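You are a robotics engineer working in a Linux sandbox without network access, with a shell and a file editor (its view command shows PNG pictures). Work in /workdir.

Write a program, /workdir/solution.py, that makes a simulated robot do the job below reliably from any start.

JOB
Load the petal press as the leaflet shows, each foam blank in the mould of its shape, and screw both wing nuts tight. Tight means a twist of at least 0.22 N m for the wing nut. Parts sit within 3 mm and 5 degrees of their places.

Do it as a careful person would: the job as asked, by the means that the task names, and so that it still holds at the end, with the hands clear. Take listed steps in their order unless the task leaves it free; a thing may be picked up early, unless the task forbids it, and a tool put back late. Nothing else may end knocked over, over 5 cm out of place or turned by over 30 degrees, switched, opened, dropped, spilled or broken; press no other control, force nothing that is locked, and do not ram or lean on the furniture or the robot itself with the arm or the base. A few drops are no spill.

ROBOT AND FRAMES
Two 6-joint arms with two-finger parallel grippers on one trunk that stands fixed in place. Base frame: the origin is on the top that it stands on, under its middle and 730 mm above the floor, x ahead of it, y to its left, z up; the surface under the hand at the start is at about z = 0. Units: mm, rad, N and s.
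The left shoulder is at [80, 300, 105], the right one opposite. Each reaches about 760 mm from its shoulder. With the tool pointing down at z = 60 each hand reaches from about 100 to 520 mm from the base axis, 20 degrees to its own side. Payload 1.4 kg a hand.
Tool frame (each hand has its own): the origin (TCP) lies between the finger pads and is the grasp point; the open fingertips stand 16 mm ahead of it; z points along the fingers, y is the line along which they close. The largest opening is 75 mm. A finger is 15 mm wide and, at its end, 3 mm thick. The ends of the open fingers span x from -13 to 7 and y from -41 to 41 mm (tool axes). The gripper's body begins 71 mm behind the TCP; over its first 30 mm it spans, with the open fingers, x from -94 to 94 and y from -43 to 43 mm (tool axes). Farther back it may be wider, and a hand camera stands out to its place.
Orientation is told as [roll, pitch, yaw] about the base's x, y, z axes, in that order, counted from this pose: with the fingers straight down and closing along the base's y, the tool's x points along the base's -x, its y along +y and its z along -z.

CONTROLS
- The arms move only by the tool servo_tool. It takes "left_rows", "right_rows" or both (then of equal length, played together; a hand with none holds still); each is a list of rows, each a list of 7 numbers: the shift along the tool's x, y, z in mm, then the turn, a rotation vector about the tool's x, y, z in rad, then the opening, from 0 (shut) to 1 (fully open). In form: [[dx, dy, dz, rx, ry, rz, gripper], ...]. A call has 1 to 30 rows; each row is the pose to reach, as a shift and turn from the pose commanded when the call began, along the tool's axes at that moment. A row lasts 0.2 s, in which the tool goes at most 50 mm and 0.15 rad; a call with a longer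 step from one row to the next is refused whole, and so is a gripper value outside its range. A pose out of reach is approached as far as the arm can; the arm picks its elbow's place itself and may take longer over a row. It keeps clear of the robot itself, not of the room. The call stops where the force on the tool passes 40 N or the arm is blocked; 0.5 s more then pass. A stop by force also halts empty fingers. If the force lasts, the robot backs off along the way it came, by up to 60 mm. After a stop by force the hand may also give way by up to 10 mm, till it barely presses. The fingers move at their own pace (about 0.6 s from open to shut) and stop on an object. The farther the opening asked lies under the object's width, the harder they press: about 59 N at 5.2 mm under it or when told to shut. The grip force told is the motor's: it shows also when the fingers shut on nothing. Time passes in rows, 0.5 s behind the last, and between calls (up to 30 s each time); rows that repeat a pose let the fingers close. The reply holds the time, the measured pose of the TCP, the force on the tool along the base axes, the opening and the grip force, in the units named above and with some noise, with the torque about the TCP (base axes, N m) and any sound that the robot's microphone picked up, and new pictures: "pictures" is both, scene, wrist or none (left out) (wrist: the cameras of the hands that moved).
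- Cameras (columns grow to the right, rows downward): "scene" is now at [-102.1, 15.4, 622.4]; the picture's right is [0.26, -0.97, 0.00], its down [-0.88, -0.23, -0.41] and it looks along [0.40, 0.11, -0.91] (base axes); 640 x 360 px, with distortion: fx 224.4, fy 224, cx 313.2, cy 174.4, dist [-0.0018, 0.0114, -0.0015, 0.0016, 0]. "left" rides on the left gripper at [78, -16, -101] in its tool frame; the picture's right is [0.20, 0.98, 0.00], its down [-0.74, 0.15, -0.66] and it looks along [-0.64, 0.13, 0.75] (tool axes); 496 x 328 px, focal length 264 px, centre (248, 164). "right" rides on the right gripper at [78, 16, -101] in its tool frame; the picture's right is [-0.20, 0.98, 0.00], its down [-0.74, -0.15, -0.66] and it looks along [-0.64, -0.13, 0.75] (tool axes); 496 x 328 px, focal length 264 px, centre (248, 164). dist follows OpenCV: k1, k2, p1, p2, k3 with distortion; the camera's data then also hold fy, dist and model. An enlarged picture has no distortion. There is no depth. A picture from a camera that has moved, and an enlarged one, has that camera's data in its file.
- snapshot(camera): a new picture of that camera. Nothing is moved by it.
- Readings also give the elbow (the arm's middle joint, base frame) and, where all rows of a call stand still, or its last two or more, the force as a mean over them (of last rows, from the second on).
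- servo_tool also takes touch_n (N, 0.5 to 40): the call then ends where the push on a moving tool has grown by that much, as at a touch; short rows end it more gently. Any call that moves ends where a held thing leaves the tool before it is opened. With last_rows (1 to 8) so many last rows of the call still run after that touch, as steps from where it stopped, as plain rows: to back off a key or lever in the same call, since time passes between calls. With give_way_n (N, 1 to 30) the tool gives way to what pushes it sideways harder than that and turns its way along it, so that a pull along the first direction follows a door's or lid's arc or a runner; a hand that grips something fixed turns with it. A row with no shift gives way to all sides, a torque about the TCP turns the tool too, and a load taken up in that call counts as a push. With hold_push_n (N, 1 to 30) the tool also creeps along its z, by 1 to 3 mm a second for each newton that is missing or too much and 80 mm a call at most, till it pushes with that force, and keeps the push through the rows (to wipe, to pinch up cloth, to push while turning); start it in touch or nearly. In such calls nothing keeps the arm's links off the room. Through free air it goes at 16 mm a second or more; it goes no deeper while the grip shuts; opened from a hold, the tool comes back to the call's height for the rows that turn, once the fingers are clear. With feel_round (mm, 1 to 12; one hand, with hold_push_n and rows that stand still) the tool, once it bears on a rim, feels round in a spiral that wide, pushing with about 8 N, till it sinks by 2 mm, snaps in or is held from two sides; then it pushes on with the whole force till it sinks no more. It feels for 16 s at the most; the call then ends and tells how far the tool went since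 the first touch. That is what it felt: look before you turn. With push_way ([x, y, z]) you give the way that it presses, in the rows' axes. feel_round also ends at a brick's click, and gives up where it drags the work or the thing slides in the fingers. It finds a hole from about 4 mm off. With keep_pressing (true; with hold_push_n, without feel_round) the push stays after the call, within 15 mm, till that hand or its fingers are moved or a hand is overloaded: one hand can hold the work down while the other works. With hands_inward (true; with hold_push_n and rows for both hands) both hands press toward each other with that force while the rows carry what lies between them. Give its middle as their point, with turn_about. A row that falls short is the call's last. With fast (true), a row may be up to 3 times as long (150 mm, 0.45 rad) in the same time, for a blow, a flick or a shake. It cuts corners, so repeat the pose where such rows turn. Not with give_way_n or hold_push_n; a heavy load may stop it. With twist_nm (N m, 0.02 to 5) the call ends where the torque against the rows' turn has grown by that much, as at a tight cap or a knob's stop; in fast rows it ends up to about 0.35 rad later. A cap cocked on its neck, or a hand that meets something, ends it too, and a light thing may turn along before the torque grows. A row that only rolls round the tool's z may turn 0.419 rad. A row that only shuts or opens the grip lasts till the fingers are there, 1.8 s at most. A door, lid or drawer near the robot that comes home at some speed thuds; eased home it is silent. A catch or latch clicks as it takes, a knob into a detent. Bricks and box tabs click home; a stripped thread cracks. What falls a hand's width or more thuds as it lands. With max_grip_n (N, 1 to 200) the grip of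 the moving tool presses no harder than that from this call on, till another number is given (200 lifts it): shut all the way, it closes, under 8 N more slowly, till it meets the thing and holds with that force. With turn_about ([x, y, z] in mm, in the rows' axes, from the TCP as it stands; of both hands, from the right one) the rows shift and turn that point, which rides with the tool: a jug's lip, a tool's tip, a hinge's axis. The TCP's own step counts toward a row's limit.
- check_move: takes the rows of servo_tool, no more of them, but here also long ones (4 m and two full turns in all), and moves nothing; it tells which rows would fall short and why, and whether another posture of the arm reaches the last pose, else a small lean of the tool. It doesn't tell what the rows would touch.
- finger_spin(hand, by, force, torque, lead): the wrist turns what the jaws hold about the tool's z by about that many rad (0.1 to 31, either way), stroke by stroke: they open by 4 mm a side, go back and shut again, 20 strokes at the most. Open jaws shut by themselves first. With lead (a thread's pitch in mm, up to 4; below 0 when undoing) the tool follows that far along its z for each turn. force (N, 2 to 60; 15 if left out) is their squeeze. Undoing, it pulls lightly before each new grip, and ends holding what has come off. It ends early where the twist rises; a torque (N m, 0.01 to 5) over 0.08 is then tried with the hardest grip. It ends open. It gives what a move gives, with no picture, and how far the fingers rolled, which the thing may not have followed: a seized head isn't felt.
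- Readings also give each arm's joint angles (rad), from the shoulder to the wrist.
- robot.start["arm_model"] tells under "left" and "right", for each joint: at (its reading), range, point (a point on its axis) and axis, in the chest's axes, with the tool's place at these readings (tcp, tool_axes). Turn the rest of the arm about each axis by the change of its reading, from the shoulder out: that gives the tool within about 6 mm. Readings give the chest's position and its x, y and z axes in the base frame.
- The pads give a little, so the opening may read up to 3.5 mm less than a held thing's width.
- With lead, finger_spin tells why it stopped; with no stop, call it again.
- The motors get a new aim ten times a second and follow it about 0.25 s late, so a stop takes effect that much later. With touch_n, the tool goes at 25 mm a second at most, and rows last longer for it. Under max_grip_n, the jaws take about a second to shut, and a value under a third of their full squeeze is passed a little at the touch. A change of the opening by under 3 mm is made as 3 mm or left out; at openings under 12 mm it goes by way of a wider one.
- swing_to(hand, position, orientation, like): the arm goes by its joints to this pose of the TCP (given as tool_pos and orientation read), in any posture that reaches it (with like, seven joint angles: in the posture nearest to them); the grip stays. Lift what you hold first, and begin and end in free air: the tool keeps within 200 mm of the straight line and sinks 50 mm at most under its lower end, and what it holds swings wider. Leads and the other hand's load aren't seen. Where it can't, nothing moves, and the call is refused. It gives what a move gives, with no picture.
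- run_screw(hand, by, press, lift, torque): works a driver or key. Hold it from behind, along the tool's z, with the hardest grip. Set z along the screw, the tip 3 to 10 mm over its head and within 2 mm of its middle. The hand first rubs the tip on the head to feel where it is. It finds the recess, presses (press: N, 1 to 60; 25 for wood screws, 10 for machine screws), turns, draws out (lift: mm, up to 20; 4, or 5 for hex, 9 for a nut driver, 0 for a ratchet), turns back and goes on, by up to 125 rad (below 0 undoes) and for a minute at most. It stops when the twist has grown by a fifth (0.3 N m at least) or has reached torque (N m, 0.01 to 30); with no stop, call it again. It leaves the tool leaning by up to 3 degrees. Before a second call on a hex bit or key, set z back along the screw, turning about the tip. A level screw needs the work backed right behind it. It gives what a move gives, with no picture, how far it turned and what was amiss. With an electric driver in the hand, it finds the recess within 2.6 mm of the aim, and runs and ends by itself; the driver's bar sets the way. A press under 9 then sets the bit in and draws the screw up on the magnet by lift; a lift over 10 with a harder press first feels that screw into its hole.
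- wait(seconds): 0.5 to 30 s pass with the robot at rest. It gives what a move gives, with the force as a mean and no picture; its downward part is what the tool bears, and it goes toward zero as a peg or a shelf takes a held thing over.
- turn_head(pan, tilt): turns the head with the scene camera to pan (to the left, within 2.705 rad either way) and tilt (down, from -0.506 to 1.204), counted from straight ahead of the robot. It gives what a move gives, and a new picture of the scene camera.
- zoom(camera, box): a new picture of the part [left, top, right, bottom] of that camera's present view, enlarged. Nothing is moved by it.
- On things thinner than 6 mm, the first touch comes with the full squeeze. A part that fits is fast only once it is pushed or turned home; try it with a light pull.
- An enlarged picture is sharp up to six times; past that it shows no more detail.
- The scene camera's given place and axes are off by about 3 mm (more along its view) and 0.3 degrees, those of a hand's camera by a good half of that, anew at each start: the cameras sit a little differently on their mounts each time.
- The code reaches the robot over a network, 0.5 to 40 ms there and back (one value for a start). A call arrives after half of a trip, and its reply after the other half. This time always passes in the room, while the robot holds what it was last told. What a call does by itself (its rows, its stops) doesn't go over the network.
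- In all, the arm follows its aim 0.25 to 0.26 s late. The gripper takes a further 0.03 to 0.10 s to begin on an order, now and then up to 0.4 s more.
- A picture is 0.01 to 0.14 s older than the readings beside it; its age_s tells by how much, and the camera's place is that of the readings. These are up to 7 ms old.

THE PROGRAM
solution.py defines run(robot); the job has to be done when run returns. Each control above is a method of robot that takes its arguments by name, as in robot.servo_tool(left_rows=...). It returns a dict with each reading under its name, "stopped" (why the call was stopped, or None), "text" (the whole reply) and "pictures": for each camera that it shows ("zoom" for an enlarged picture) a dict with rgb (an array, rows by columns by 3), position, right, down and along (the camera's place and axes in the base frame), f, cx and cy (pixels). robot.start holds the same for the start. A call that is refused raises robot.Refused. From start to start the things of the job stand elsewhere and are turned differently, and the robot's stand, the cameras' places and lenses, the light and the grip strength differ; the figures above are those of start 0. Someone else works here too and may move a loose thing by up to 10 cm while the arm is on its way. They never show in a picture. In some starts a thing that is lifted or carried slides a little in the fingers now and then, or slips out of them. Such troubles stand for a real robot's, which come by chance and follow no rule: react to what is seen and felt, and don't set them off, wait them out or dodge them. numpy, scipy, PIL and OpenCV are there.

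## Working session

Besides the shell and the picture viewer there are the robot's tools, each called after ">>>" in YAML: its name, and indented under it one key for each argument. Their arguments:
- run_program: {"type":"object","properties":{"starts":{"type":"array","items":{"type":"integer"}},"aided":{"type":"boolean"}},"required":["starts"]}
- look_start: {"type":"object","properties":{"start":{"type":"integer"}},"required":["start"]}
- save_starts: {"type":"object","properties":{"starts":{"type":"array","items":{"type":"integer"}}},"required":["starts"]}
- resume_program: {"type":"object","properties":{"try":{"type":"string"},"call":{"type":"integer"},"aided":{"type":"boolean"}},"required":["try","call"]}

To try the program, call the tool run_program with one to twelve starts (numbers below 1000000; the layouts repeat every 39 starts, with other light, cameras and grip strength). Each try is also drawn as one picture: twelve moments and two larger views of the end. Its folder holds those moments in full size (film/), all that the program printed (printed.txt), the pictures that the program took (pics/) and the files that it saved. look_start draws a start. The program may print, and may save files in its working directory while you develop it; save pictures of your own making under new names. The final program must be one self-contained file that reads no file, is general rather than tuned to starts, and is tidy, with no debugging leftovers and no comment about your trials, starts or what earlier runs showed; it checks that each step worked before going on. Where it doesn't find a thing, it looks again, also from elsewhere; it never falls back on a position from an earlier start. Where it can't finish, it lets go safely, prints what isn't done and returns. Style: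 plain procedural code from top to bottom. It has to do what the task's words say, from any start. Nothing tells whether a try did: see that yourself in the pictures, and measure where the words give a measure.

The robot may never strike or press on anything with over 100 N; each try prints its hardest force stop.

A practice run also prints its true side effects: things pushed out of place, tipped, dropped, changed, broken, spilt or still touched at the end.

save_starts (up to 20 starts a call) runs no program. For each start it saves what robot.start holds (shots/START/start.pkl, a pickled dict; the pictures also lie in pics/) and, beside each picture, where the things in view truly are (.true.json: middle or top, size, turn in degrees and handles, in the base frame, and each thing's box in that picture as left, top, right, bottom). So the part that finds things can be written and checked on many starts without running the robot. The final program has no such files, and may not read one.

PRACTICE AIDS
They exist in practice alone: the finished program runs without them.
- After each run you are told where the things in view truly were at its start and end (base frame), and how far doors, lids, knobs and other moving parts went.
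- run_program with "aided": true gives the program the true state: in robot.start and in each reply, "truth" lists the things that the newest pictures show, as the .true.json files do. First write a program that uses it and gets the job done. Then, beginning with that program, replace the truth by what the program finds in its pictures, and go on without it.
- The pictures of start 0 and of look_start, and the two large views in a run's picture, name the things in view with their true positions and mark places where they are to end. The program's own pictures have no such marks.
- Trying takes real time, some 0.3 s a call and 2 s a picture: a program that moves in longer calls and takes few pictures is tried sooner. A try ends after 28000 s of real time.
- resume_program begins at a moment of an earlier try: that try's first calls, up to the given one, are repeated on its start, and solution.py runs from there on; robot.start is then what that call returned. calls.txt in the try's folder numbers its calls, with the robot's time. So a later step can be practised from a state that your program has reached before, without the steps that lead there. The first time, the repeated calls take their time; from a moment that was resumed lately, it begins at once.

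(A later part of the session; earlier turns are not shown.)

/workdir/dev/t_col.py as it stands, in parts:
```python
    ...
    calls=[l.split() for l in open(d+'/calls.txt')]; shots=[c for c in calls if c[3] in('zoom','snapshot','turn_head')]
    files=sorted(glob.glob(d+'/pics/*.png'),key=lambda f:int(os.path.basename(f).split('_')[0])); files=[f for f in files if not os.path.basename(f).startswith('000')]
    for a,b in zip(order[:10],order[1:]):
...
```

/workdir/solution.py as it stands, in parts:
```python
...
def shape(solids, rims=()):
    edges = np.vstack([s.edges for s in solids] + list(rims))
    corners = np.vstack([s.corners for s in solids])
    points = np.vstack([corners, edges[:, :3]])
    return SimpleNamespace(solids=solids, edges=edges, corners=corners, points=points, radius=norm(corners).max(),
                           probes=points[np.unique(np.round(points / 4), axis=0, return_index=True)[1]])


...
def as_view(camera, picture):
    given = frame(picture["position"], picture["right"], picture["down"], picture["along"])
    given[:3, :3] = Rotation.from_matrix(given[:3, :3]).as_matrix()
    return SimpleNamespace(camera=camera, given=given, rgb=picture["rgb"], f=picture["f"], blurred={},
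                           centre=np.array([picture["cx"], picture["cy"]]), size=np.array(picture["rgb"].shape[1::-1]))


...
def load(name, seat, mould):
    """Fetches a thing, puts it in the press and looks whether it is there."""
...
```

View /tmp/b3.png

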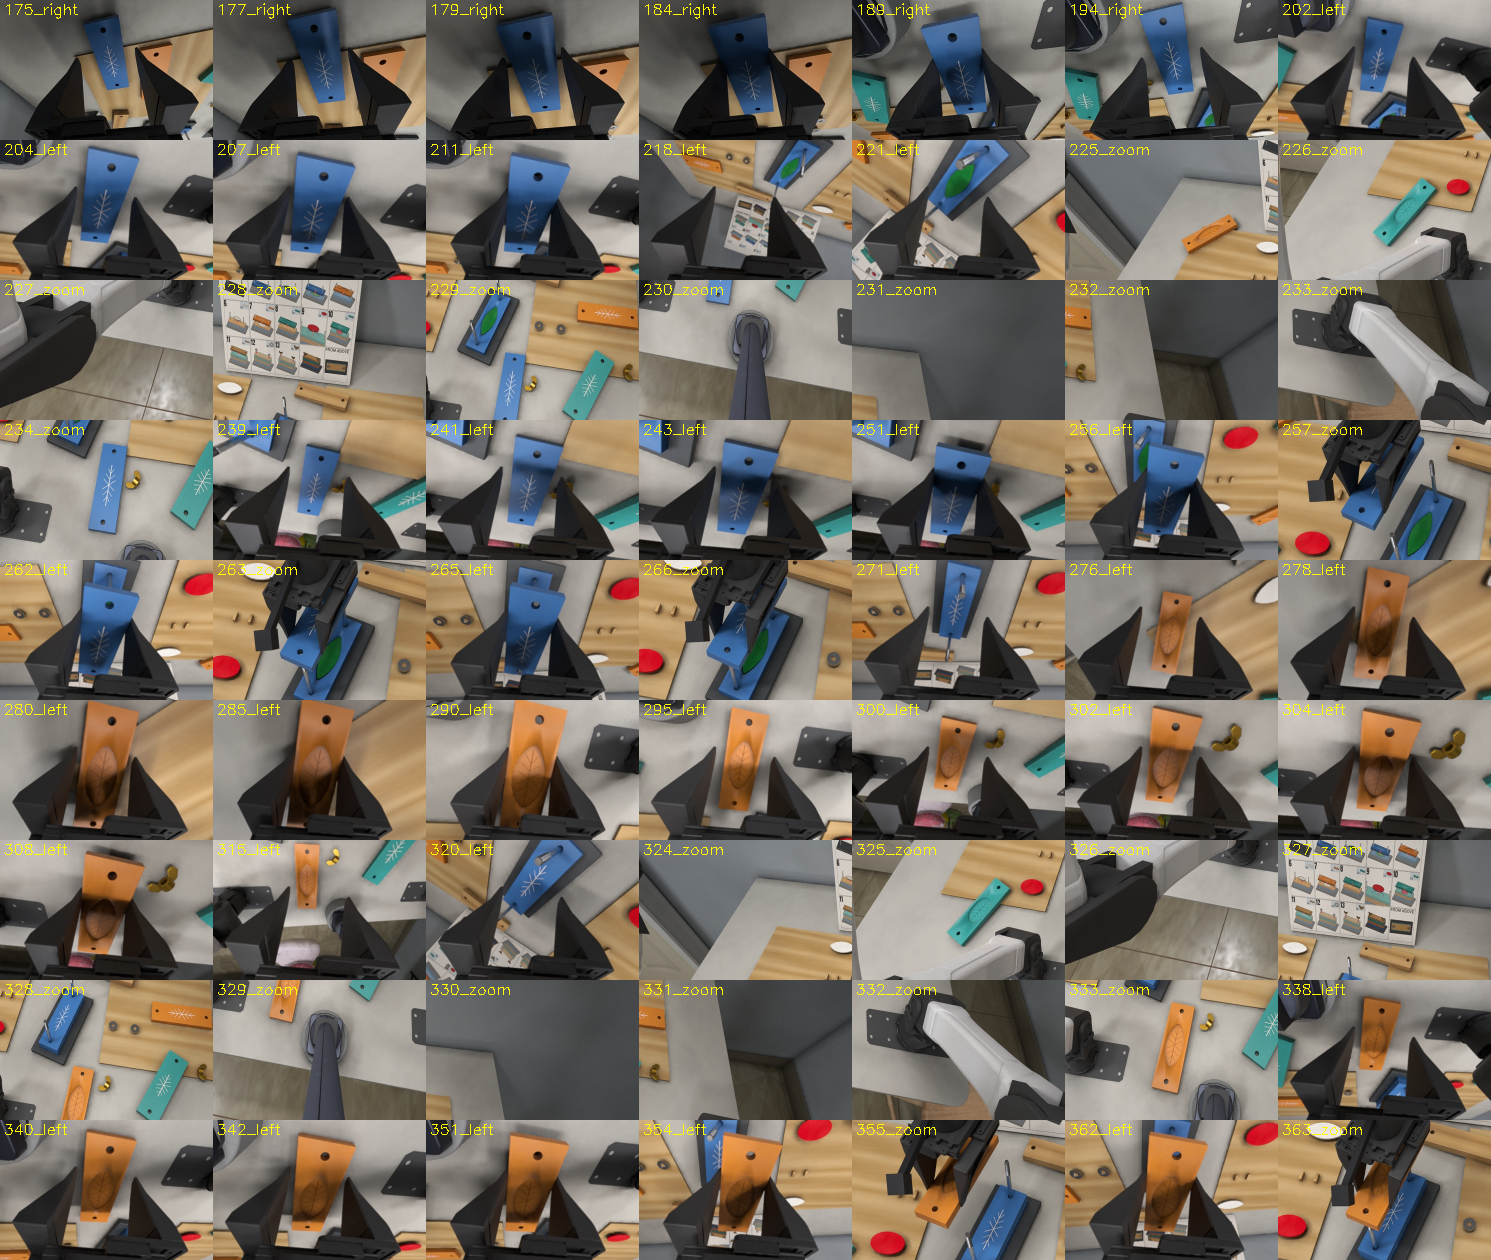

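>>> run_program:
  starts: [600,601,602,603,604,605,606,607,608,609,610,611]

```text
start 600: the program ran to its end; ended at 1670 s after 1016 calls; force stops 0; side effects: none; picture: runs/078_start600/film.png
truly, at the start (base frame, mm): press base middle [315.0, 201.0, 59.0], turned 40.0 degrees; petal mould middle [352.0, 637.0, 12.0], turned 172.0 degrees; leaf blank middle [375.0, 385.0, 16.0], turned -90.0 degrees; mould cover middle [489.0, -217.0, 12.0], turned -119.0 degrees; petal mould middle [541.0, 528.0, 12.0], turned 178.0 degrees; lily blank middle [480.0, 385.0, 16.0], turned -90.0 degrees; mould cover middle [375.0, -157.0, 12.0], turned -90.0 degrees; petal mould middle [109.0, 491.0, 6.0], turned 116.0 degrees; tulip blank middle [270.0, 385.0, 16.0], turned -90.0 degrees; mould cover middle [199.0, -197.0, 11.0], turned 170.0 degrees; clamp bar middle [492.0, -24.0, 13.0], turned 84.0 degrees; washer middle [315.0, 35.0, 15.0], turned 90.0 degrees; washer middle [315.0, -27.0, 15.0], turned 90.0 degrees; wing nut middle [171.0, 35.0, 9.0], turned 53.0 degrees; wing nut middle [253.0, -81.0, 15.0], turned 172.0 degrees; parts board middle [375.0, 485.0, 7.0], turned -90.0 degrees
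truly, at the end (base frame, mm): press base middle [315.0, 201.0, 59.0], turned 40.0 degrees; petal mould middle [315.0, 202.0, 20.0], turned -140.0 degrees; mould cover middle [315.0, 201.0, 32.0], turned 40.0 degrees; petal mould middle [314.0, 200.0, 44.0], turned -141.0 degrees; mould cover middle [316.0, 200.0, 56.0], turned -141.0 degrees; petal mould middle [316.0, 201.0, 68.0], turned 40.0 degrees; mould cover middle [315.0, 201.0, 80.0], turned -141.0 degrees; clamp bar middle [316.0, 201.0, 93.0], turned 40.0 degrees; washer middle [261.0, 156.0, 100.0], turned 59.0 degrees; washer middle [370.0, 245.0, 100.0], turned 137.0 degrees; wing nut middle [261.0, 156.0, 112.0], turned 49.0 degrees; wing nut middle [369.0, 245.0, 112.0], turned 119.0 degrees
Trying again: the nut 1 isn't where it was
The press is loaded and both wing nuts are tight.

start 601: the program ran to its end; ended at 1638 s after 970 calls; force stops 0; side effects: none; picture: runs/078_start601/film.png
truly, at the start (base frame, mm): press base middle [309.0, 229.0, 59.0], turned -10.0 degrees; petal mould middle [354.0, 636.0, 12.0], turned 78.0 degrees; leaf blank middle [363.0, 404.0, 16.0], turned -92.0 degrees; mould cover middle [492.0, -132.0, 12.0], turned 93.0 degrees; petal mould middle [539.0, 573.0, 11.0], turned 63.0 degrees; lily blank middle [468.0, 400.0, 16.0], turned -92.0 degrees; mould cover middle [375.0, -157.0, 12.0], turned -90.0 degrees; petal mould middle [203.0, 522.0, 12.0], turned 17.0 degrees; tulip blank middle [258.0, 408.0, 16.0], turned -92.0 degrees; mould cover middle [226.0, -164.0, 12.0], turned 10.0 degrees; clamp bar middle [440.0, 5.0, 13.0], turned 0.0 degrees; washer middle [315.0, 35.0, 15.0], turned 90.0 degrees; washer middle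 [315.0, -27.0, 15.0], turned 90.0 degrees; wing nut middle [116.0, -45.0, 9.0], turned 104.0 degrees; wing nut middle [161.0, 14.0, 9.0], turned 143.0 degrees; parts board middle [375.0, -95.0, 7.0], turned -90.0 degrees
truly, at the end (base frame, mm): press base middle [309.0, 229.0, 59.0], turned -10.0 degrees; petal mould middle [308.0, 229.0, 20.0], turned -10.0 degrees; mould cover middle [308.0, 229.0, 32.0], turned 170.0 degrees; petal mould middle [308.0, 230.0, 44.0], turned -10.0 degrees; mould cover middle [309.0, 229.0, 56.0], turned -10.0 degrees; petal mould middle [308.0, 229.0, 68.0], turned -10.0 degrees; mould cover middle [308.0, 230.0, 79.0], turned 170.0 degrees; clamp bar middle [308.0, 229.0, 92.0], turned -9.0 degrees; washer middle [239.0, 241.0, 100.0], turned 161.0 degrees; washer middle [377.0, 217.0, 100.0], turned 147.0 degrees; wing nut middle [378.0, 217.0, 112.0], turned -178.0 degrees; wing nut middle [240.0, 241.0, 112.0], turned 67.0 degrees
Trying again: the leaf isn't in its place
Trying again: the fingers have missed the leaf
The press is loaded and both wing nuts are tight.

start 602: the program ran to its end; ended at 1777 s after 1087 calls; force stops 0; side effects: none; picture: runs/078_start602/film.png
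truly, at the start (base frame, mm): press base middle [404.0, 150.0, 59.0], turned 139.0 degrees; petal mould middle [367.0, 551.0, 12.0], turned 102.0 degrees; leaf blank middle [345.0, 341.0, 16.0], turned -96.0 degrees; mould cover middle [505.0, -279.0, 12.0], turned -104.0 degrees; petal mould middle [481.0, 571.0, 12.0], turned -89.0 degrees; lily blank middle [449.0, 330.0, 16.0], turned -96.0 degrees; mould cover middle [375.0, -207.0, 12.0], turned -90.0 degrees; petal mould middle [180.0, 495.0, 11.0], turned 168.0 degrees; tulip blank middle [241.0, 352.0, 16.0], turned -96.0 degrees; mould cover middle [240.0, -210.0, 12.0], turned 24.0 degrees; clamp bar middle [440.0, -45.0, 13.0], turned 0.0 degrees; washer middle [315.0, -15.0, 15.0], turned 90.0 degrees; washer middle [315.0, -77.0, 15.0], turned 90.0 degrees; wing nut middle [219.0, 29.0, 9.0], turned 91.0 degrees; wing nut middle [170.0, -82.0, 9.0], turned -138.0 degrees; parts board middle [356.0, 440.0, 7.0], turned -96.0 degrees
truly, at the end (base frame, mm): press base middle [403.0, 148.0, 59.0], turned 138.0 degrees; petal mould middle [403.0, 148.0, 20.0], turned -42.0 degrees; mould cover middle [402.0, 149.0, 32.0], turned -42.0 degrees; petal mould middle [402.0, 149.0, 44.0], turned 138.0 degrees; mould cover middle [404.0, 149.0, 56.0], turned -42.0 degrees; petal mould middle [403.0, 149.0, 68.0], turned 138.0 degrees; mould cover middle [404.0, 148.0, 79.0], turned -42.0 degrees; clamp bar middle [403.0, 149.0, 92.0], turned -42.0 degrees; washer middle [455.0, 102.0, 100.0], turned 136.0 degrees; washer middle [352.0, 196.0, 100.0], turned 108.0 degrees; wing nut middle [351.0, 195.0, 112.0], turned 53.0 degrees; wing nut middle [455.0, 101.0, 112.0], turned 114.0 degrees
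Trying again: the nut 1 isn't where it was
The press is loaded and both wing nuts are tight.

start 603: the program ran to its end; ended at 1700 s after 1003 calls; force stops 0; side effects: none; picture: runs/078_start603/film.png
truly, at the start (base frame, mm): press base middle [305.0, 205.0, 59.0], turned 73.0 degrees; petal mould middle [360.0, 580.0, 12.0], turned -92.0 degrees; leaf blank middle [355.0, 418.0, 16.0], turned -92.0 degrees; mould cover middle [527.0, -151.0, 12.0], turned -29.0 degrees; petal mould middle [532.0, 623.0, 11.0], turned -106.0 degrees; lily blank middle [460.0, 414.0, 16.0], turned -92.0 degrees; mould cover middle [375.0, -157.0, 12.0], turned -90.0 degrees; petal mould middle [62.0, 510.0, 6.0], turned -120.0 degrees; tulip blank middle [250.0, 422.0, 16.0], turned -92.0 degrees; mould cover middle [195.0, -104.0, 11.0], turned -177.0 degrees; clamp bar middle [456.0, 96.0, 11.0], turned -67.0 degrees; washer middle [315.0, 35.0, 15.0], turned 90.0 degrees; washer middle [315.0, -27.0, 15.0], turned 90.0 degrees; wing nut middle [258.0, -224.0, 15.0], turned -168.0 degrees; wing nut middle [307.0, -167.0, 15.0], turned 170.0 degrees; parts board middle [358.0, 518.0, 7.0], turned -92.0 degrees
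truly, at the end (base frame, mm): press base middle [305.0, 205.0, 59.0], turned 73.0 degrees; petal mould middle [305.0, 206.0, 20.0], turned 73.0 degrees; mould cover middle [305.0, 206.0, 32.0], turned -107.0 degrees; petal mould middle [304.0, 205.0, 44.0], turned -108.0 degrees; mould cover middle [305.0, 206.0, 56.0], turned -108.0 degrees; petal mould middle [305.0, 205.0, 68.0], turned -108.0 degrees; mould cover middle [305.0, 206.0, 80.0], turned 73.0 degrees; clamp bar middle [304.0, 205.0, 93.0], turned 72.0 degrees; washer middle [326.0, 272.0, 100.0], turned -11.0 degrees; wing nut middle [284.0, 138.0, 112.0], turned 106.0 degrees; wing nut middle [325.0, 272.0, 112.0], turned 167.0 degrees
Trying again: the nut 1 isn't where it was
Trying again: the nut 2 isn't where it was
The press is loaded and both wing nuts are tight.

start 604: the program ran to its end; ended at 1651 s after 978 calls; force stops 0; side effects: none; picture: runs/078_start604/film.png
truly, at the start (base frame, mm): press base middle [315.0, 206.0, 59.0], turned 5.0 degrees; petal mould middle [364.0, 554.0, 12.0], turned -97.0 degrees; leaf blank middle [345.0, 393.0, 16.0], turned -97.0 degrees; mould cover middle [510.0, -133.0, 12.0], turned 65.0 degrees; petal mould middle [469.0, 621.0, 12.0], turned -88.0 degrees; lily blank middle [450.0, 381.0, 16.0], turned -97.0 degrees; mould cover middle [392.0, -154.0, 12.0], turned 83.0 degrees; petal mould middle [229.0, 528.0, 12.0], turned 156.0 degrees; mould cover middle [234.0, -222.0, 12.0], turned 57.0 degrees; clamp bar middle [477.0, 76.0, 12.0], turned 92.0 degrees; washer middle [315.0, 35.0, 15.0], turned 90.0 degrees; washer middle [315.0, -27.0, 15.0], turned 90.0 degrees; wing nut middle [161.0, -5.0, 9.0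], turned -144.0 degrees; wing nut middle [254.0, 57.0, 15.0], turned -46.0 degrees; parts board middle [357.0, 492.0, 7.0], turned -97.0 degrees; parts board middle [375.0, -95.0, 7.0], turned -90.0 degrees
truly, at the end (base frame, mm): press base middle [315.0, 206.0, 59.0], turned 5.0 degrees; petal mould middle [314.0, 205.0, 20.0], turned -175.0 degrees; mould cover middle [314.0, 206.0, 32.0], turned -175.0 degrees; petal mould middle [314.0, 205.0, 44.0], turned -175.0 degrees; mould cover middle [314.0, 205.0, 56.0], turned -175.0 degrees; petal mould middle [314.0, 207.0, 68.0], turned -175.0 degrees; mould cover middle [314.0, 206.0, 80.0], turned -175.0 degrees; clamp bar middle [314.0, 206.0, 92.0], turned -175.0 degrees; washer middle [384.0, 212.0, 100.0], turned -176.0 degrees; washer middle [245.0, 201.0, 100.0], turned 178.0 degrees; wing nut middle [245.0, 200.0, 112.0], turned 168.0 degrees; wing nut middle [385.0, 212.0, 112.0], turned 178.0 degrees
The press is loaded and both wing nuts are tight.

start 605: the program ran to its end; ended at 1692 s after 989 calls; force stops 0; side effects: none; picture: runs/078_start605/film.png
truly, at the start (base frame, mm): press base middle [365.0, 214.0, 59.0], turned -16.0 degrees; petal mould middle [298.0, 636.0, 12.0], turned 106.0 degrees; leaf blank middle [325.0, 385.0, 16.0], turned -90.0 degrees; mould cover middle [500.0, -114.0, 11.0], turned -40.0 degrees; petal mould middle [476.0, 535.0, 12.0], turned -35.0 degrees; lily blank middle [430.0, 385.0, 16.0], turned -90.0 degrees; mould cover middle [325.0, -157.0, 12.0], turned -90.0 degrees; petal mould middle [160.0, 613.0, 12.0], turned 70.0 degrees; tulip blank middle [220.0, 385.0, 16.0], turned -90.0 degrees; mould cover middle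 [202.0, -215.0, 12.0], turned -59.0 degrees; clamp bar middle [395.0, 18.0, 13.0], turned -6.0 degrees; washer middle [265.0, 35.0, 15.0], turned 90.0 degrees; washer middle [265.0, -27.0, 15.0], turned 90.0 degrees; wing nut middle [151.0, -37.0, 9.0], turned -108.0 degrees; wing nut middle [155.0, -93.0, 9.0], turned -3.0 degrees; leaflet middle [593.0, 195.0, 133.0], turned -90.0 degrees
truly, at the end (base frame, mm): press base middle [365.0, 214.0, 59.0], turned -17.0 degrees; petal mould middle [366.0, 214.0, 20.0], turned -17.0 degrees; mould cover middle [364.0, 215.0, 32.0], turned 163.0 degrees; petal mould middle [364.0, 214.0, 44.0], turned -17.0 degrees; mould cover middle [365.0, 214.0, 56.0], turned -17.0 degrees; petal mould middle [365.0, 214.0, 68.0], turned -16.0 degrees; mould cover middle [364.0, 215.0, 79.0], turned -16.0 degrees; clamp bar middle [364.0, 215.0, 92.0], turned -17.0 degrees; washer middle [298.0, 235.0, 100.0], turned -107.0 degrees; washer middle [432.0, 194.0, 100.0], turned 113.0 degrees; wing nut middle [298.0, 234.0, 112.0], turned -179.0 degrees; wing nut middle [432.0, 194.0, 112.0], turned 113.0 degrees
The press is loaded and both wing nuts are tight.

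start 606: the program ran to its end; ended at 1909 s after 1192 calls; force stops 0; side effects: none; picture: runs/078_start606/film.png
truly, at the start (base frame, mm): press base middle [417.0, 199.0, 59.0], turned -158.0 degrees; petal mould middle [359.0, 605.0, 12.0], turned 93.0 degrees; leaf blank middle [358.0, 406.0, 16.0], turned -93.0 degrees; mould cover middle [530.0, -116.0, 12.0], turned -128.0 degrees; petal mould middle [518.0, 609.0, 12.0], turned -137.0 degrees; lily blank middle [463.0, 400.0, 16.0], turned -93.0 degrees; mould cover middle [383.0, -150.0, 12.0], turned -81.0 degrees; petal mould middle [208.0, 574.0, 12.0], turned 33.0 degrees; mould cover middle [278.0, -193.0, 12.0], turned 96.0 degrees; clamp bar middle [440.0, 5.0, 13.0], turned 0.0 degrees; washer middle [315.0, 35.0, 15.0], turned 90.0 degrees; washer middle [315.0, -27.0, 15.0], turned 90.0 degrees; wing nut middle [110.0, 19.0, 9.0], turned 49.0 degrees; wing nut middle [264.0, -16.0, 15.0], turned -6.0 degrees; parts board middle [375.0, -95.0, 7.0], turned -90.0 degrees; parts board middle [364.0, 506.0, 7.0], turned -93.0 degrees
truly, at the end (base frame, mm): press base middle [417.0, 199.0, 59.0], turned -159.0 degrees; petal mould middle [417.0, 199.0, 20.0], turned 22.0 degrees; mould cover middle [417.0, 199.0, 32.0], turned 21.0 degrees; petal mould middle [417.0, 199.0, 44.0], turned -159.0 degrees; mould cover middle [416.0, 199.0, 56.0], turned 21.0 degrees; petal mould middle [416.0, 199.0, 68.0], turned 21.0 degrees; mould cover middle [416.0, 199.0, 80.0], turned -159.0 degrees; clamp bar middle [416.0, 200.0, 92.0], turned 21.0 degrees; washer middle [352.0, 174.0, 100.0], turned 169.0 degrees; washer middle [481.0, 225.0, 100.0], turned -63.0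 degrees; wing nut middle [352.0, 173.0, 112.0], turned 46.0 degrees; wing nut middle [482.0, 224.0, 112.0], turned 108.0 degrees
Trying again: the nut 1 isn't where it was
The press is loaded and both wing nuts are tight.

start 607: the program ran to its end; ended at 1614 s after 960 calls; force stops 0; side effects: none; picture: runs/078_start607/film.png
truly, at the start (base frame, mm): press base middle [251.0, 220.0, 59.0], turned -163.0 degrees; petal mould middle [298.0, 662.0, 12.0], turned 90.0 degrees; leaf blank middle [291.0, 406.0, 16.0], turned -93.0 degrees; mould cover middle [463.0, -37.0, 12.0], turned -164.0 degrees; petal mould middle [433.0, 580.0, 12.0], turned -98.0 degrees; lily blank middle [396.0, 401.0, 16.0], turned -93.0 degrees; mould cover middle [416.0, -183.0, 12.0], turned -136.0 degrees; petal mould middle [162.0, 602.0, 12.0], turned 132.0 degrees; mould cover middle [231.0, -146.0, 12.0], turned -176.0 degrees; clamp bar middle [390.0, 55.0, 13.0], turned 0.0 degrees; washer middle [265.0, 85.0, 15.0], turned 90.0 degrees; washer middle [265.0, 23.0, 15.0], turned 90.0 degrees; wing nut middle [153.0, 103.0, 9.0], turned 91.0 degrees; wing nut middle [92.0, 45.0, 9.0], turned -145.0 degrees; leaflet middle [593.0, 245.0, 133.0], turned -90.0 degrees; parts board middle [296.0, 506.0, 7.0], turned -93.0 degrees
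truly, at the end (base frame, mm): press base middle [251.0, 220.0, 59.0], turned -163.0 degrees; petal mould middle [250.0, 221.0, 20.0], turned 17.0 degrees; mould cover middle [250.0, 221.0, 32.0], turned -163.0 degrees; petal mould middle [250.0, 221.0, 44.0], turned -163.0 degrees; mould cover middle [250.0, 221.0, 56.0], turned -163.0 degrees; petal mould middle [250.0, 221.0, 68.0], turned 17.0 degrees; mould cover middle [250.0, 220.0, 80.0], turned -163.0 degrees; clamp bar middle [250.0, 221.0, 93.0], turned 17.0 degrees; washer middle [317.0, 241.0, 100.0], turned -15.0 degrees; washer middle [184.0, 200.0, 101.0], turned -172.0 degrees; wing nut middle [318.0, 241.0, 112.0], turned 137.0 degrees; wing nut middle [184.0, 200.0, 112.0], turned 85.0 degrees
Trying again: the nut 1 needs another grasp
The press is loaded and both wing nuts are tight.

start 608: the program ran to its end; ended at 1824 s after 1135 calls; force stops 0; side effects: none; picture: runs/078_start608/film.png
truly, at the start (base frame, mm): press base middle [354.0, 108.0, 59.0], turned -156.0 degrees; petal mould middle [369.0, 460.0, 12.0], turned -92.0 degrees; leaf blank middle [363.0, 298.0, 16.0], turned -92.0 degrees; mould cover middle [536.0, -259.0, 12.0], turned 145.0 degrees; petal mould middle [460.0, 441.0, 12.0], turned 104.0 degrees; lily blank middle [468.0, 295.0, 16.0], turned -92.0 degrees; mould cover middle [380.0, -290.0, 12.0], turned 72.0 degrees; petal mould middle [185.0, 451.0, 11.0], turned -173.0 degrees; tulip blank middle [258.0, 302.0, 16.0], turned -92.0 degrees; mould cover middle [267.0, -297.0, 12.0], turned 79.0 degrees; clamp bar middle [440.0, -95.0, 13.0], turned 0.0 degrees; washer middle [315.0, -65.0, 15.0], turned 90.0 degrees;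 washer middle [315.0, -127.0, 15.0], turned 90.0 degrees; wing nut middle [275.0, -121.0, 15.0], turned -96.0 degrees; wing nut middle [77.0, -97.0, 9.0], turned 28.0 degrees; parts board middle [367.0, 398.0, 7.0], turned -92.0 degrees
truly, at the end (base frame, mm): press base middle [354.0, 107.0, 59.0], turned -156.0 degrees; petal mould middle [353.0, 107.0, 20.0], turned -156.0 degrees; mould cover middle [355.0, 107.0, 32.0], turned -156.0 degrees; petal mould middle [353.0, 108.0, 44.0], turned -156.0 degrees; mould cover middle [354.0, 107.0, 56.0], turned 24.0 degrees; petal mould middle [354.0, 107.0, 68.0], turned -156.0 degrees; mould cover middle [354.0, 107.0, 80.0], turned 24.0 degrees; clamp bar middle [353.0, 108.0, 93.0], turned 24.0 degrees; washer middle [289.0, 80.0, 101.0], turned 52.0 degrees; wing nut middle [418.0, 136.0, 112.0], turned 129.0 degrees; wing nut middle [289.0, 79.0, 112.0], turned -176.0 degrees
Trying again: the bar isn't where it was
Trying again: the nut 1 isn't where it was
The press is loaded and both wing nuts are tight.

start 609: the program ran to its end; ended at 1807 s after 1132 calls; force stops 0; side effects: none; picture: runs/078_start609/film.png
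truly, at the start (base frame, mm): press base middle [396.0, 200.0, 59.0], turned -141.0 degrees; petal mould middle [364.0, 550.0, 12.0], turned -93.0 degrees; leaf blank middle [355.0, 389.0, 16.0], turned -93.0 degrees; mould cover middle [503.0, -182.0, 12.0], turned 101.0 degrees; petal mould middle [505.0, 575.0, 12.0], turned 59.0 degrees; lily blank middle [460.0, 383.0, 16.0], turned -93.0 degrees; mould cover middle [341.0, -245.0, 12.0], turned 1.0 degrees; petal mould middle [180.0, 509.0, 11.0], turned -26.0 degrees; tulip blank middle [250.0, 395.0, 16.0], turned -93.0 degrees; mould cover middle [155.0, -164.0, 10.0], turned -45.0 degrees; clamp bar middle [424.0, -24.0, 13.0], turned 1.0 degrees; washer middle [299.0, 4.0, 15.0], turned 91.0 degrees; washer middle [299.0, -58.0, 15.0], turned 91.0 degrees; wing nut middle [160.0, 58.0, 9.0], turned 107.0 degrees; wing nut middle [229.0, -25.0, 15.0], turned 157.0 degrees; parts board middle [360.0, -125.0, 7.0], turned -89.0 degrees
truly, at the end (base frame, mm): press base middle [396.0, 200.0, 59.0], turned -141.0 degrees; petal mould middle [396.0, 201.0, 20.0], turned -141.0 degrees; mould cover middle [395.0, 200.0, 32.0], turned -142.0 degrees; petal mould middle [396.0, 199.0, 44.0], turned 38.0 degrees; mould cover middle [396.0, 201.0, 56.0], turned 39.0 degrees; petal mould middle [396.0, 201.0, 68.0], turned 39.0 degrees; mould cover middle [396.0, 201.0, 80.0], turned 39.0 degrees; clamp bar middle [395.0, 200.0, 92.0], turned 39.0 degrees; washer middle [341.0, 157.0, 100.0], turned 105.0 degrees; washer middle [450.0, 244.0, 100.0], turned -13.0 degrees; wing nut middle [451.0, 243.0, 112.0], turned 134.0 degrees; wing nut middle [341.0, 156.0, 112.0], turned 124.0 degrees
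Trying again: the nut 2 isn't where it was
The press is loaded and both wing nuts are tight.

start 610: the program ran to its end; ended at 1940 s after 1285 calls; force stops 0; side effects: none; picture: runs/078_start610/film.png
truly, at the start (base frame, mm): press base middle [284.0, 230.0, 59.0], turned 10.0 degrees; petal mould middle [354.0, 580.0, 12.0], turned -87.0 degrees; leaf blank middle [364.0, 418.0, 16.0], turned -87.0 degrees; mould cover middle [526.0, -183.0, 12.0], turned -16.0 degrees; petal mould middle [482.0, 614.0, 12.0], turned -63.0 degrees; lily blank middle [468.0, 424.0, 16.0], turned -87.0 degrees; mould cover middle [429.0, -37.0, 12.0], turned -176.0 degrees; petal mould middle [88.0, 509.0, 6.0], turned -50.0 degrees; tulip blank middle [259.0, 412.0, 16.0], turned -87.0 degrees; mould cover middle [179.0, -136.0, 10.0], turned -58.0 degrees; clamp bar middle [440.0, 55.0, 13.0], turned 0.0 degrees; washer middle [315.0, 85.0, 15.0], turned 90.0 degrees; washer middle [315.0, 23.0, 15.0], turned 90.0 degrees; wing nut middle [204.0, -8.0, 9.0], turned -7.0 degrees; wing nut middle [145.0, 73.0, 9.0], turned -9.0 degrees; leaflet middle [643.0, 245.0, 133.0], turned -90.0 degrees
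truly, at the end (base frame, mm): press base middle [284.0, 230.0, 59.0], turned 10.0 degrees; petal mould middle [283.0, 230.0, 20.0], turned -170.0 degrees; mould cover middle [283.0, 230.0, 32.0], turned 9.0 degrees; petal mould middle [283.0, 230.0, 44.0], turned 9.0 degrees; mould cover middle [284.0, 230.0, 56.0], turned -170.0 degrees; petal mould middle [283.0, 229.0, 68.0], turned -171.0 degrees; mould cover middle [283.0, 229.0, 80.0], turned 9.0 degrees; clamp bar middle [283.0, 230.0, 92.0], turned 9.0 degrees; washer middle [352.0, 242.0, 100.0], turned -20.0 degrees; washer middle [215.0, 219.0, 100.0], turned -179.0 degrees; wing nut middle [353.0, 241.0, 112.0], turned 44.0 degrees; wing nut middle [215.0, 218.0, 112.0], turned 166.0 degrees
Trying again: the leaf isn't in its place
Trying again: the right arm was stopped on its way
Trying again: the lily isn't in its place
Trying again: the lily has slipped out of the fingers
Trying again: the lily has slipped out of the fingers
Trying again: the teal mould has slipped out of the fingers
Trying again: the teal mould isn't where it was
The press is loaded and both wing nuts are tight.

start 611: the program ran to its end; ended at 1660 s after 1007 calls; force stops 0; side effects: none; picture: runs/078_start611/film.png
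truly, at the start (base frame, mm): press base middle [335.0, 206.0, 59.0], turned -165.0 degrees; petal mould middle [301.0, 538.0, 12.0], turned 88.0 degrees; leaf blank middle [305.0, 390.0, 16.0], turned -91.0 degrees; mould cover middle [434.0, -209.0, 12.0], turned -118.0 degrees; petal mould middle [442.0, 541.0, 12.0], turned -87.0 degrees; lily blank middle [410.0, 387.0, 16.0], turned -91.0 degrees; mould cover middle [325.0, -157.0, 12.0], turned -90.0 degrees; petal mould middle [154.0, 577.0, 12.0], turned 140.0 degrees; mould cover middle [220.0, -157.0, 12.0], turned -90.0 degrees; clamp bar middle [390.0, 5.0, 13.0], turned 0.0 degrees; washer middle [265.0, 35.0, 15.0], turned 90.0 degrees; washer middle [265.0, -27.0, 15.0], turned 90.0 degrees; wing nut middle [55.0, -78.0, 9.0], turned -74.0 degrees; wing nut middle [190.0, 22.0, 15.0], turned 130.0 degrees; leaflet middle [593.0, 195.0, 133.0], turned -90.0 degrees; parts board middle [325.0, -95.0, 7.0], turned -90.0 degrees
truly, at the end (base frame, mm): press base middle [335.0, 206.0, 59.0], turned -165.0 degrees; petal mould middle [334.0, 206.0, 20.0], turned 15.0 degrees; mould cover middle [334.0, 206.0, 32.0], turned -165.0 degrees; petal mould middle [334.0, 206.0, 44.0], turned -165.0 degrees; mould cover middle [334.0, 206.0, 56.0], turned 15.0 degrees; petal mould middle [335.0, 206.0, 68.0], turned 15.0 degrees; mould cover middle [334.0, 206.0, 80.0], turned 15.0 degrees; clamp bar middle [334.0, 206.0, 93.0], turned 15.0 degrees; washer middle [267.0, 188.0, 101.0], turned 15.0 degrees; washer middle [402.0, 225.0, 100.0], turned 98.0 degrees; wing nut middle [402.0, 224.0, 112.0], turned 56.0 degrees; wing nut middle [267.0, 187.0, 112.0], turned 89.0 degrees
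Trying again: the lily has slipped out of the fingers
Trying again: the teal mould isn't in its place
The press is loaded and both wing nuts are tight.
```

```bash
cd /workdir && cat > /tmp/b4.py <<'EOF'
import glob, json, sys, cv2, numpy as np
rows=[]
for d in sorted(glob.glob('runs/078_start*')):
    z=sorted(int(j.split('/')[-1].split('_')[0]) for j in glob.glob(d+'/pics/*_zoom.json') if json.load(open(j))['position'][2]<500)
    best={}
    for n in z:
        im=cv2.imread(d+'/pics/%03d_zoom.png'%n); h,w=im.shape[:2]
        hsv=cv2.cvtColor(im[h//6:h*3//4,w//5:w*4//5],cv2.COLOR_BGR2HSV).astype(int); H,Sa,V=hsv[...,0],hsv[...,1],hsv[...,2]
        f=lambda m:m.mean()
        blue=f((H>100)&(H<120)&(Sa>100)); orange=f((H>5)&(H<17)&(Sa>150)); teal=f((H>80)&(H<100)&(Sa>90))
        green=f((H>50)&(H<80)&(Sa>110)&(V>40)); red=f(((H<4)|(H>172))&(Sa>160))
        if green>0.02 and blue>0.08 and orange<0.05 and teal<0.03: best['leaf']=n
        elif red>0.03 and teal>0.08: best['tulip']=n
        elif orange>0.12 and teal<0.02 and 'tulip' not in best and 'leaf' in best: best['lily']=n
    tiles=[]
    for k in ('leaf','lily','tulip'):
        t=cv2.resize(cv2.imread(d+'/pics/%03d_zoom.png'%best[k]),(248,164),interpolation=cv2.INTER_AREA) if k in best else np.zeros((164,248,3),np.uint8)
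        cv2.putText(t,'%s #%s'%(d.split('start')[1],best.get(k)),(3,14),0,0.5,(0,255,255),1); tiles.append(t)
    rows.append(np.hstack(tiles))
cv2.imwrite('/tmp/b4.png',np.vstack([np.hstack(rows[i:i+2]) for i in range(0,len(rows),2)]))
d='runs/078_start610'
fs=sorted(glob.glob(d+'/pics/*.png'),key=lambda f:int(f.split('/')[-1].split('_')[0]))
fs=[f for f in fs if 125<=int(f.split('/')[-1].split('_')[0])<=290]
t=[]
for f in fs[:56]:
    im=cv2.resize(cv2.imread(f),(213,140),interpolation=cv2.INTER_AREA); cv2.putText(im,f.split('/')[-1][:-4],(3,14),0,0.5,(0,255,255),1); t.append(im)
while len(t)%7: t.append(t[0]*0)
cv2.imwrite('/tmp/b5.png',np.vstack([np.hstack(t[i:i+7]) for i in range(0,len(t),7)]))
EOF
python3 /tmp/b4.py; grep -v "servo_tool$\|zoom$\|snapshot$\|swing_to$" runs/078_start610/calls.txt | head; cmp solution.py bak/solution_1850.py && echo same
```

```text
1 1.1 s turn_head
same
```

View /tmp/b4.png

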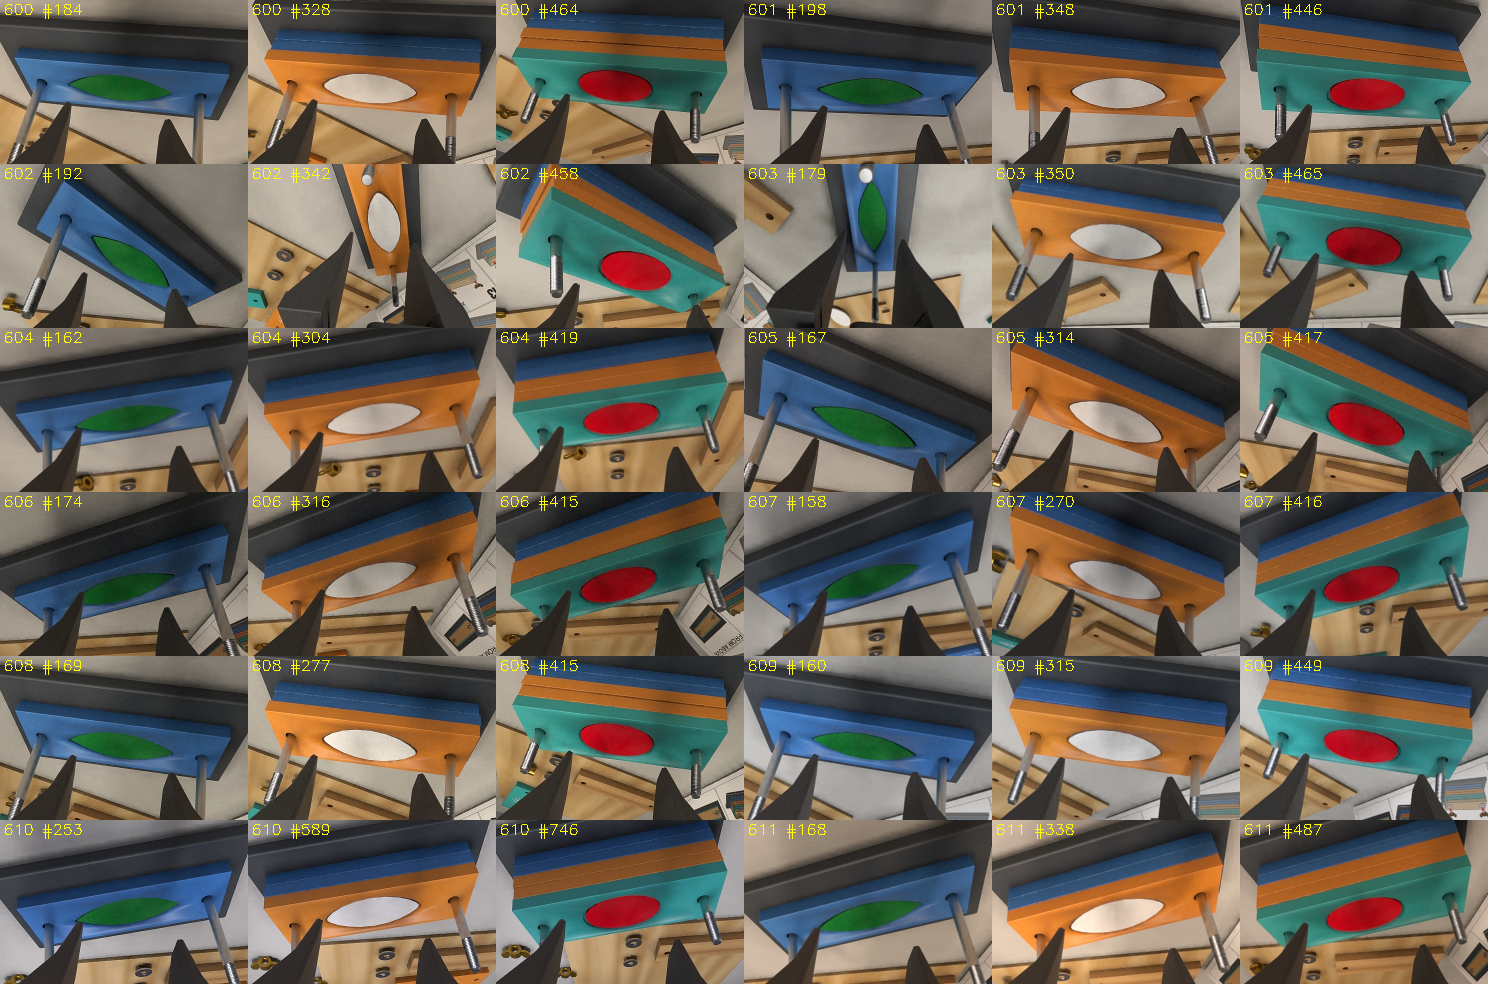

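View /tmp/b5.png

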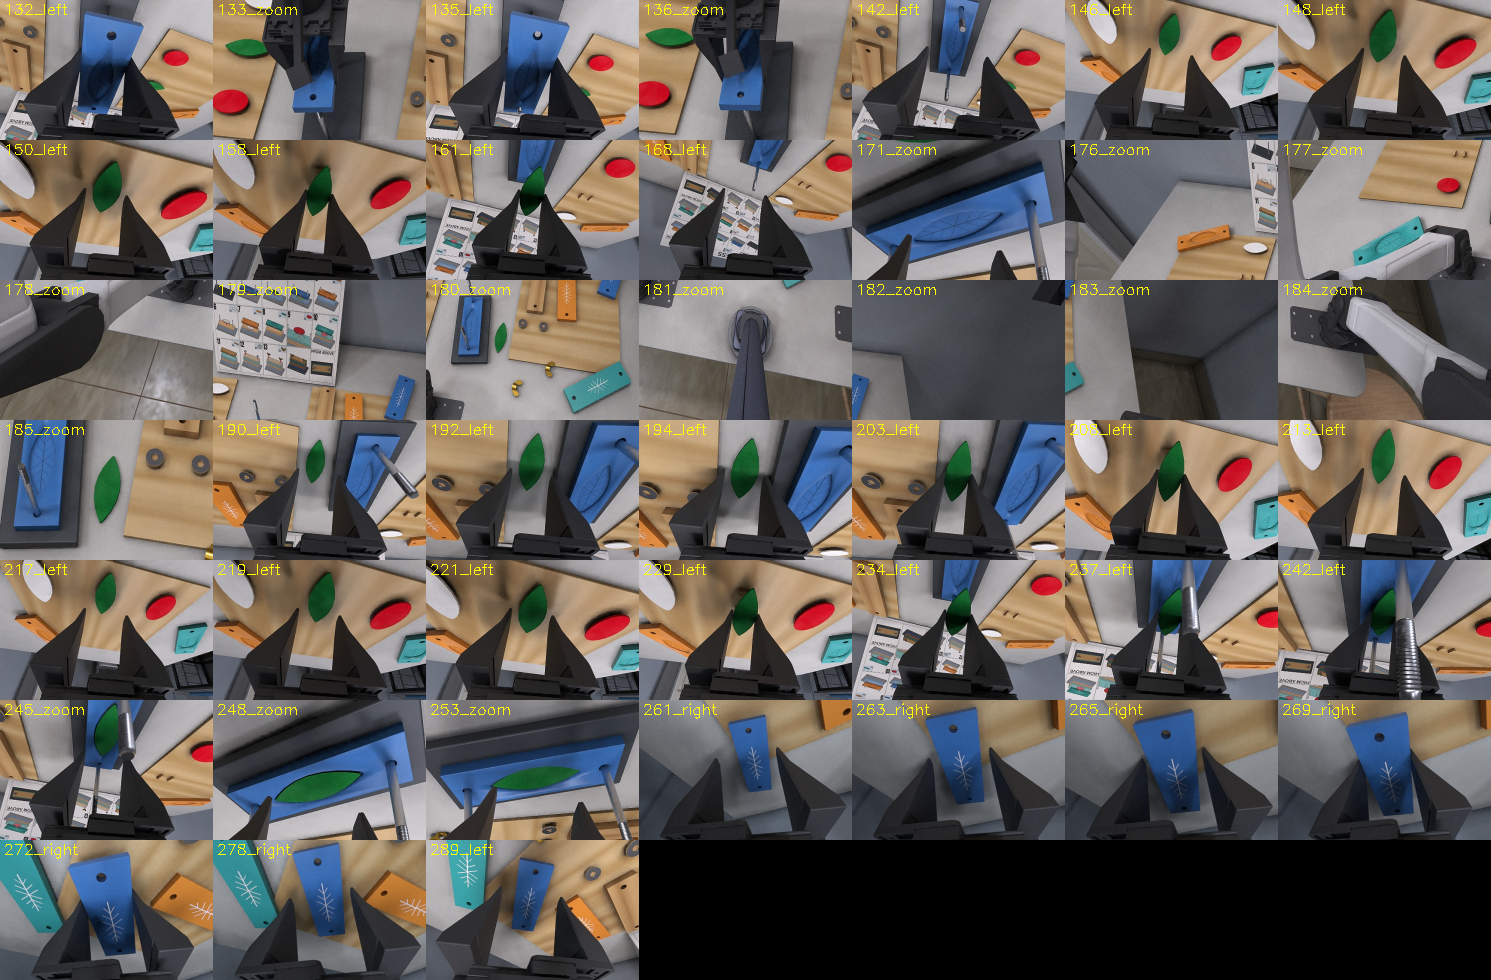

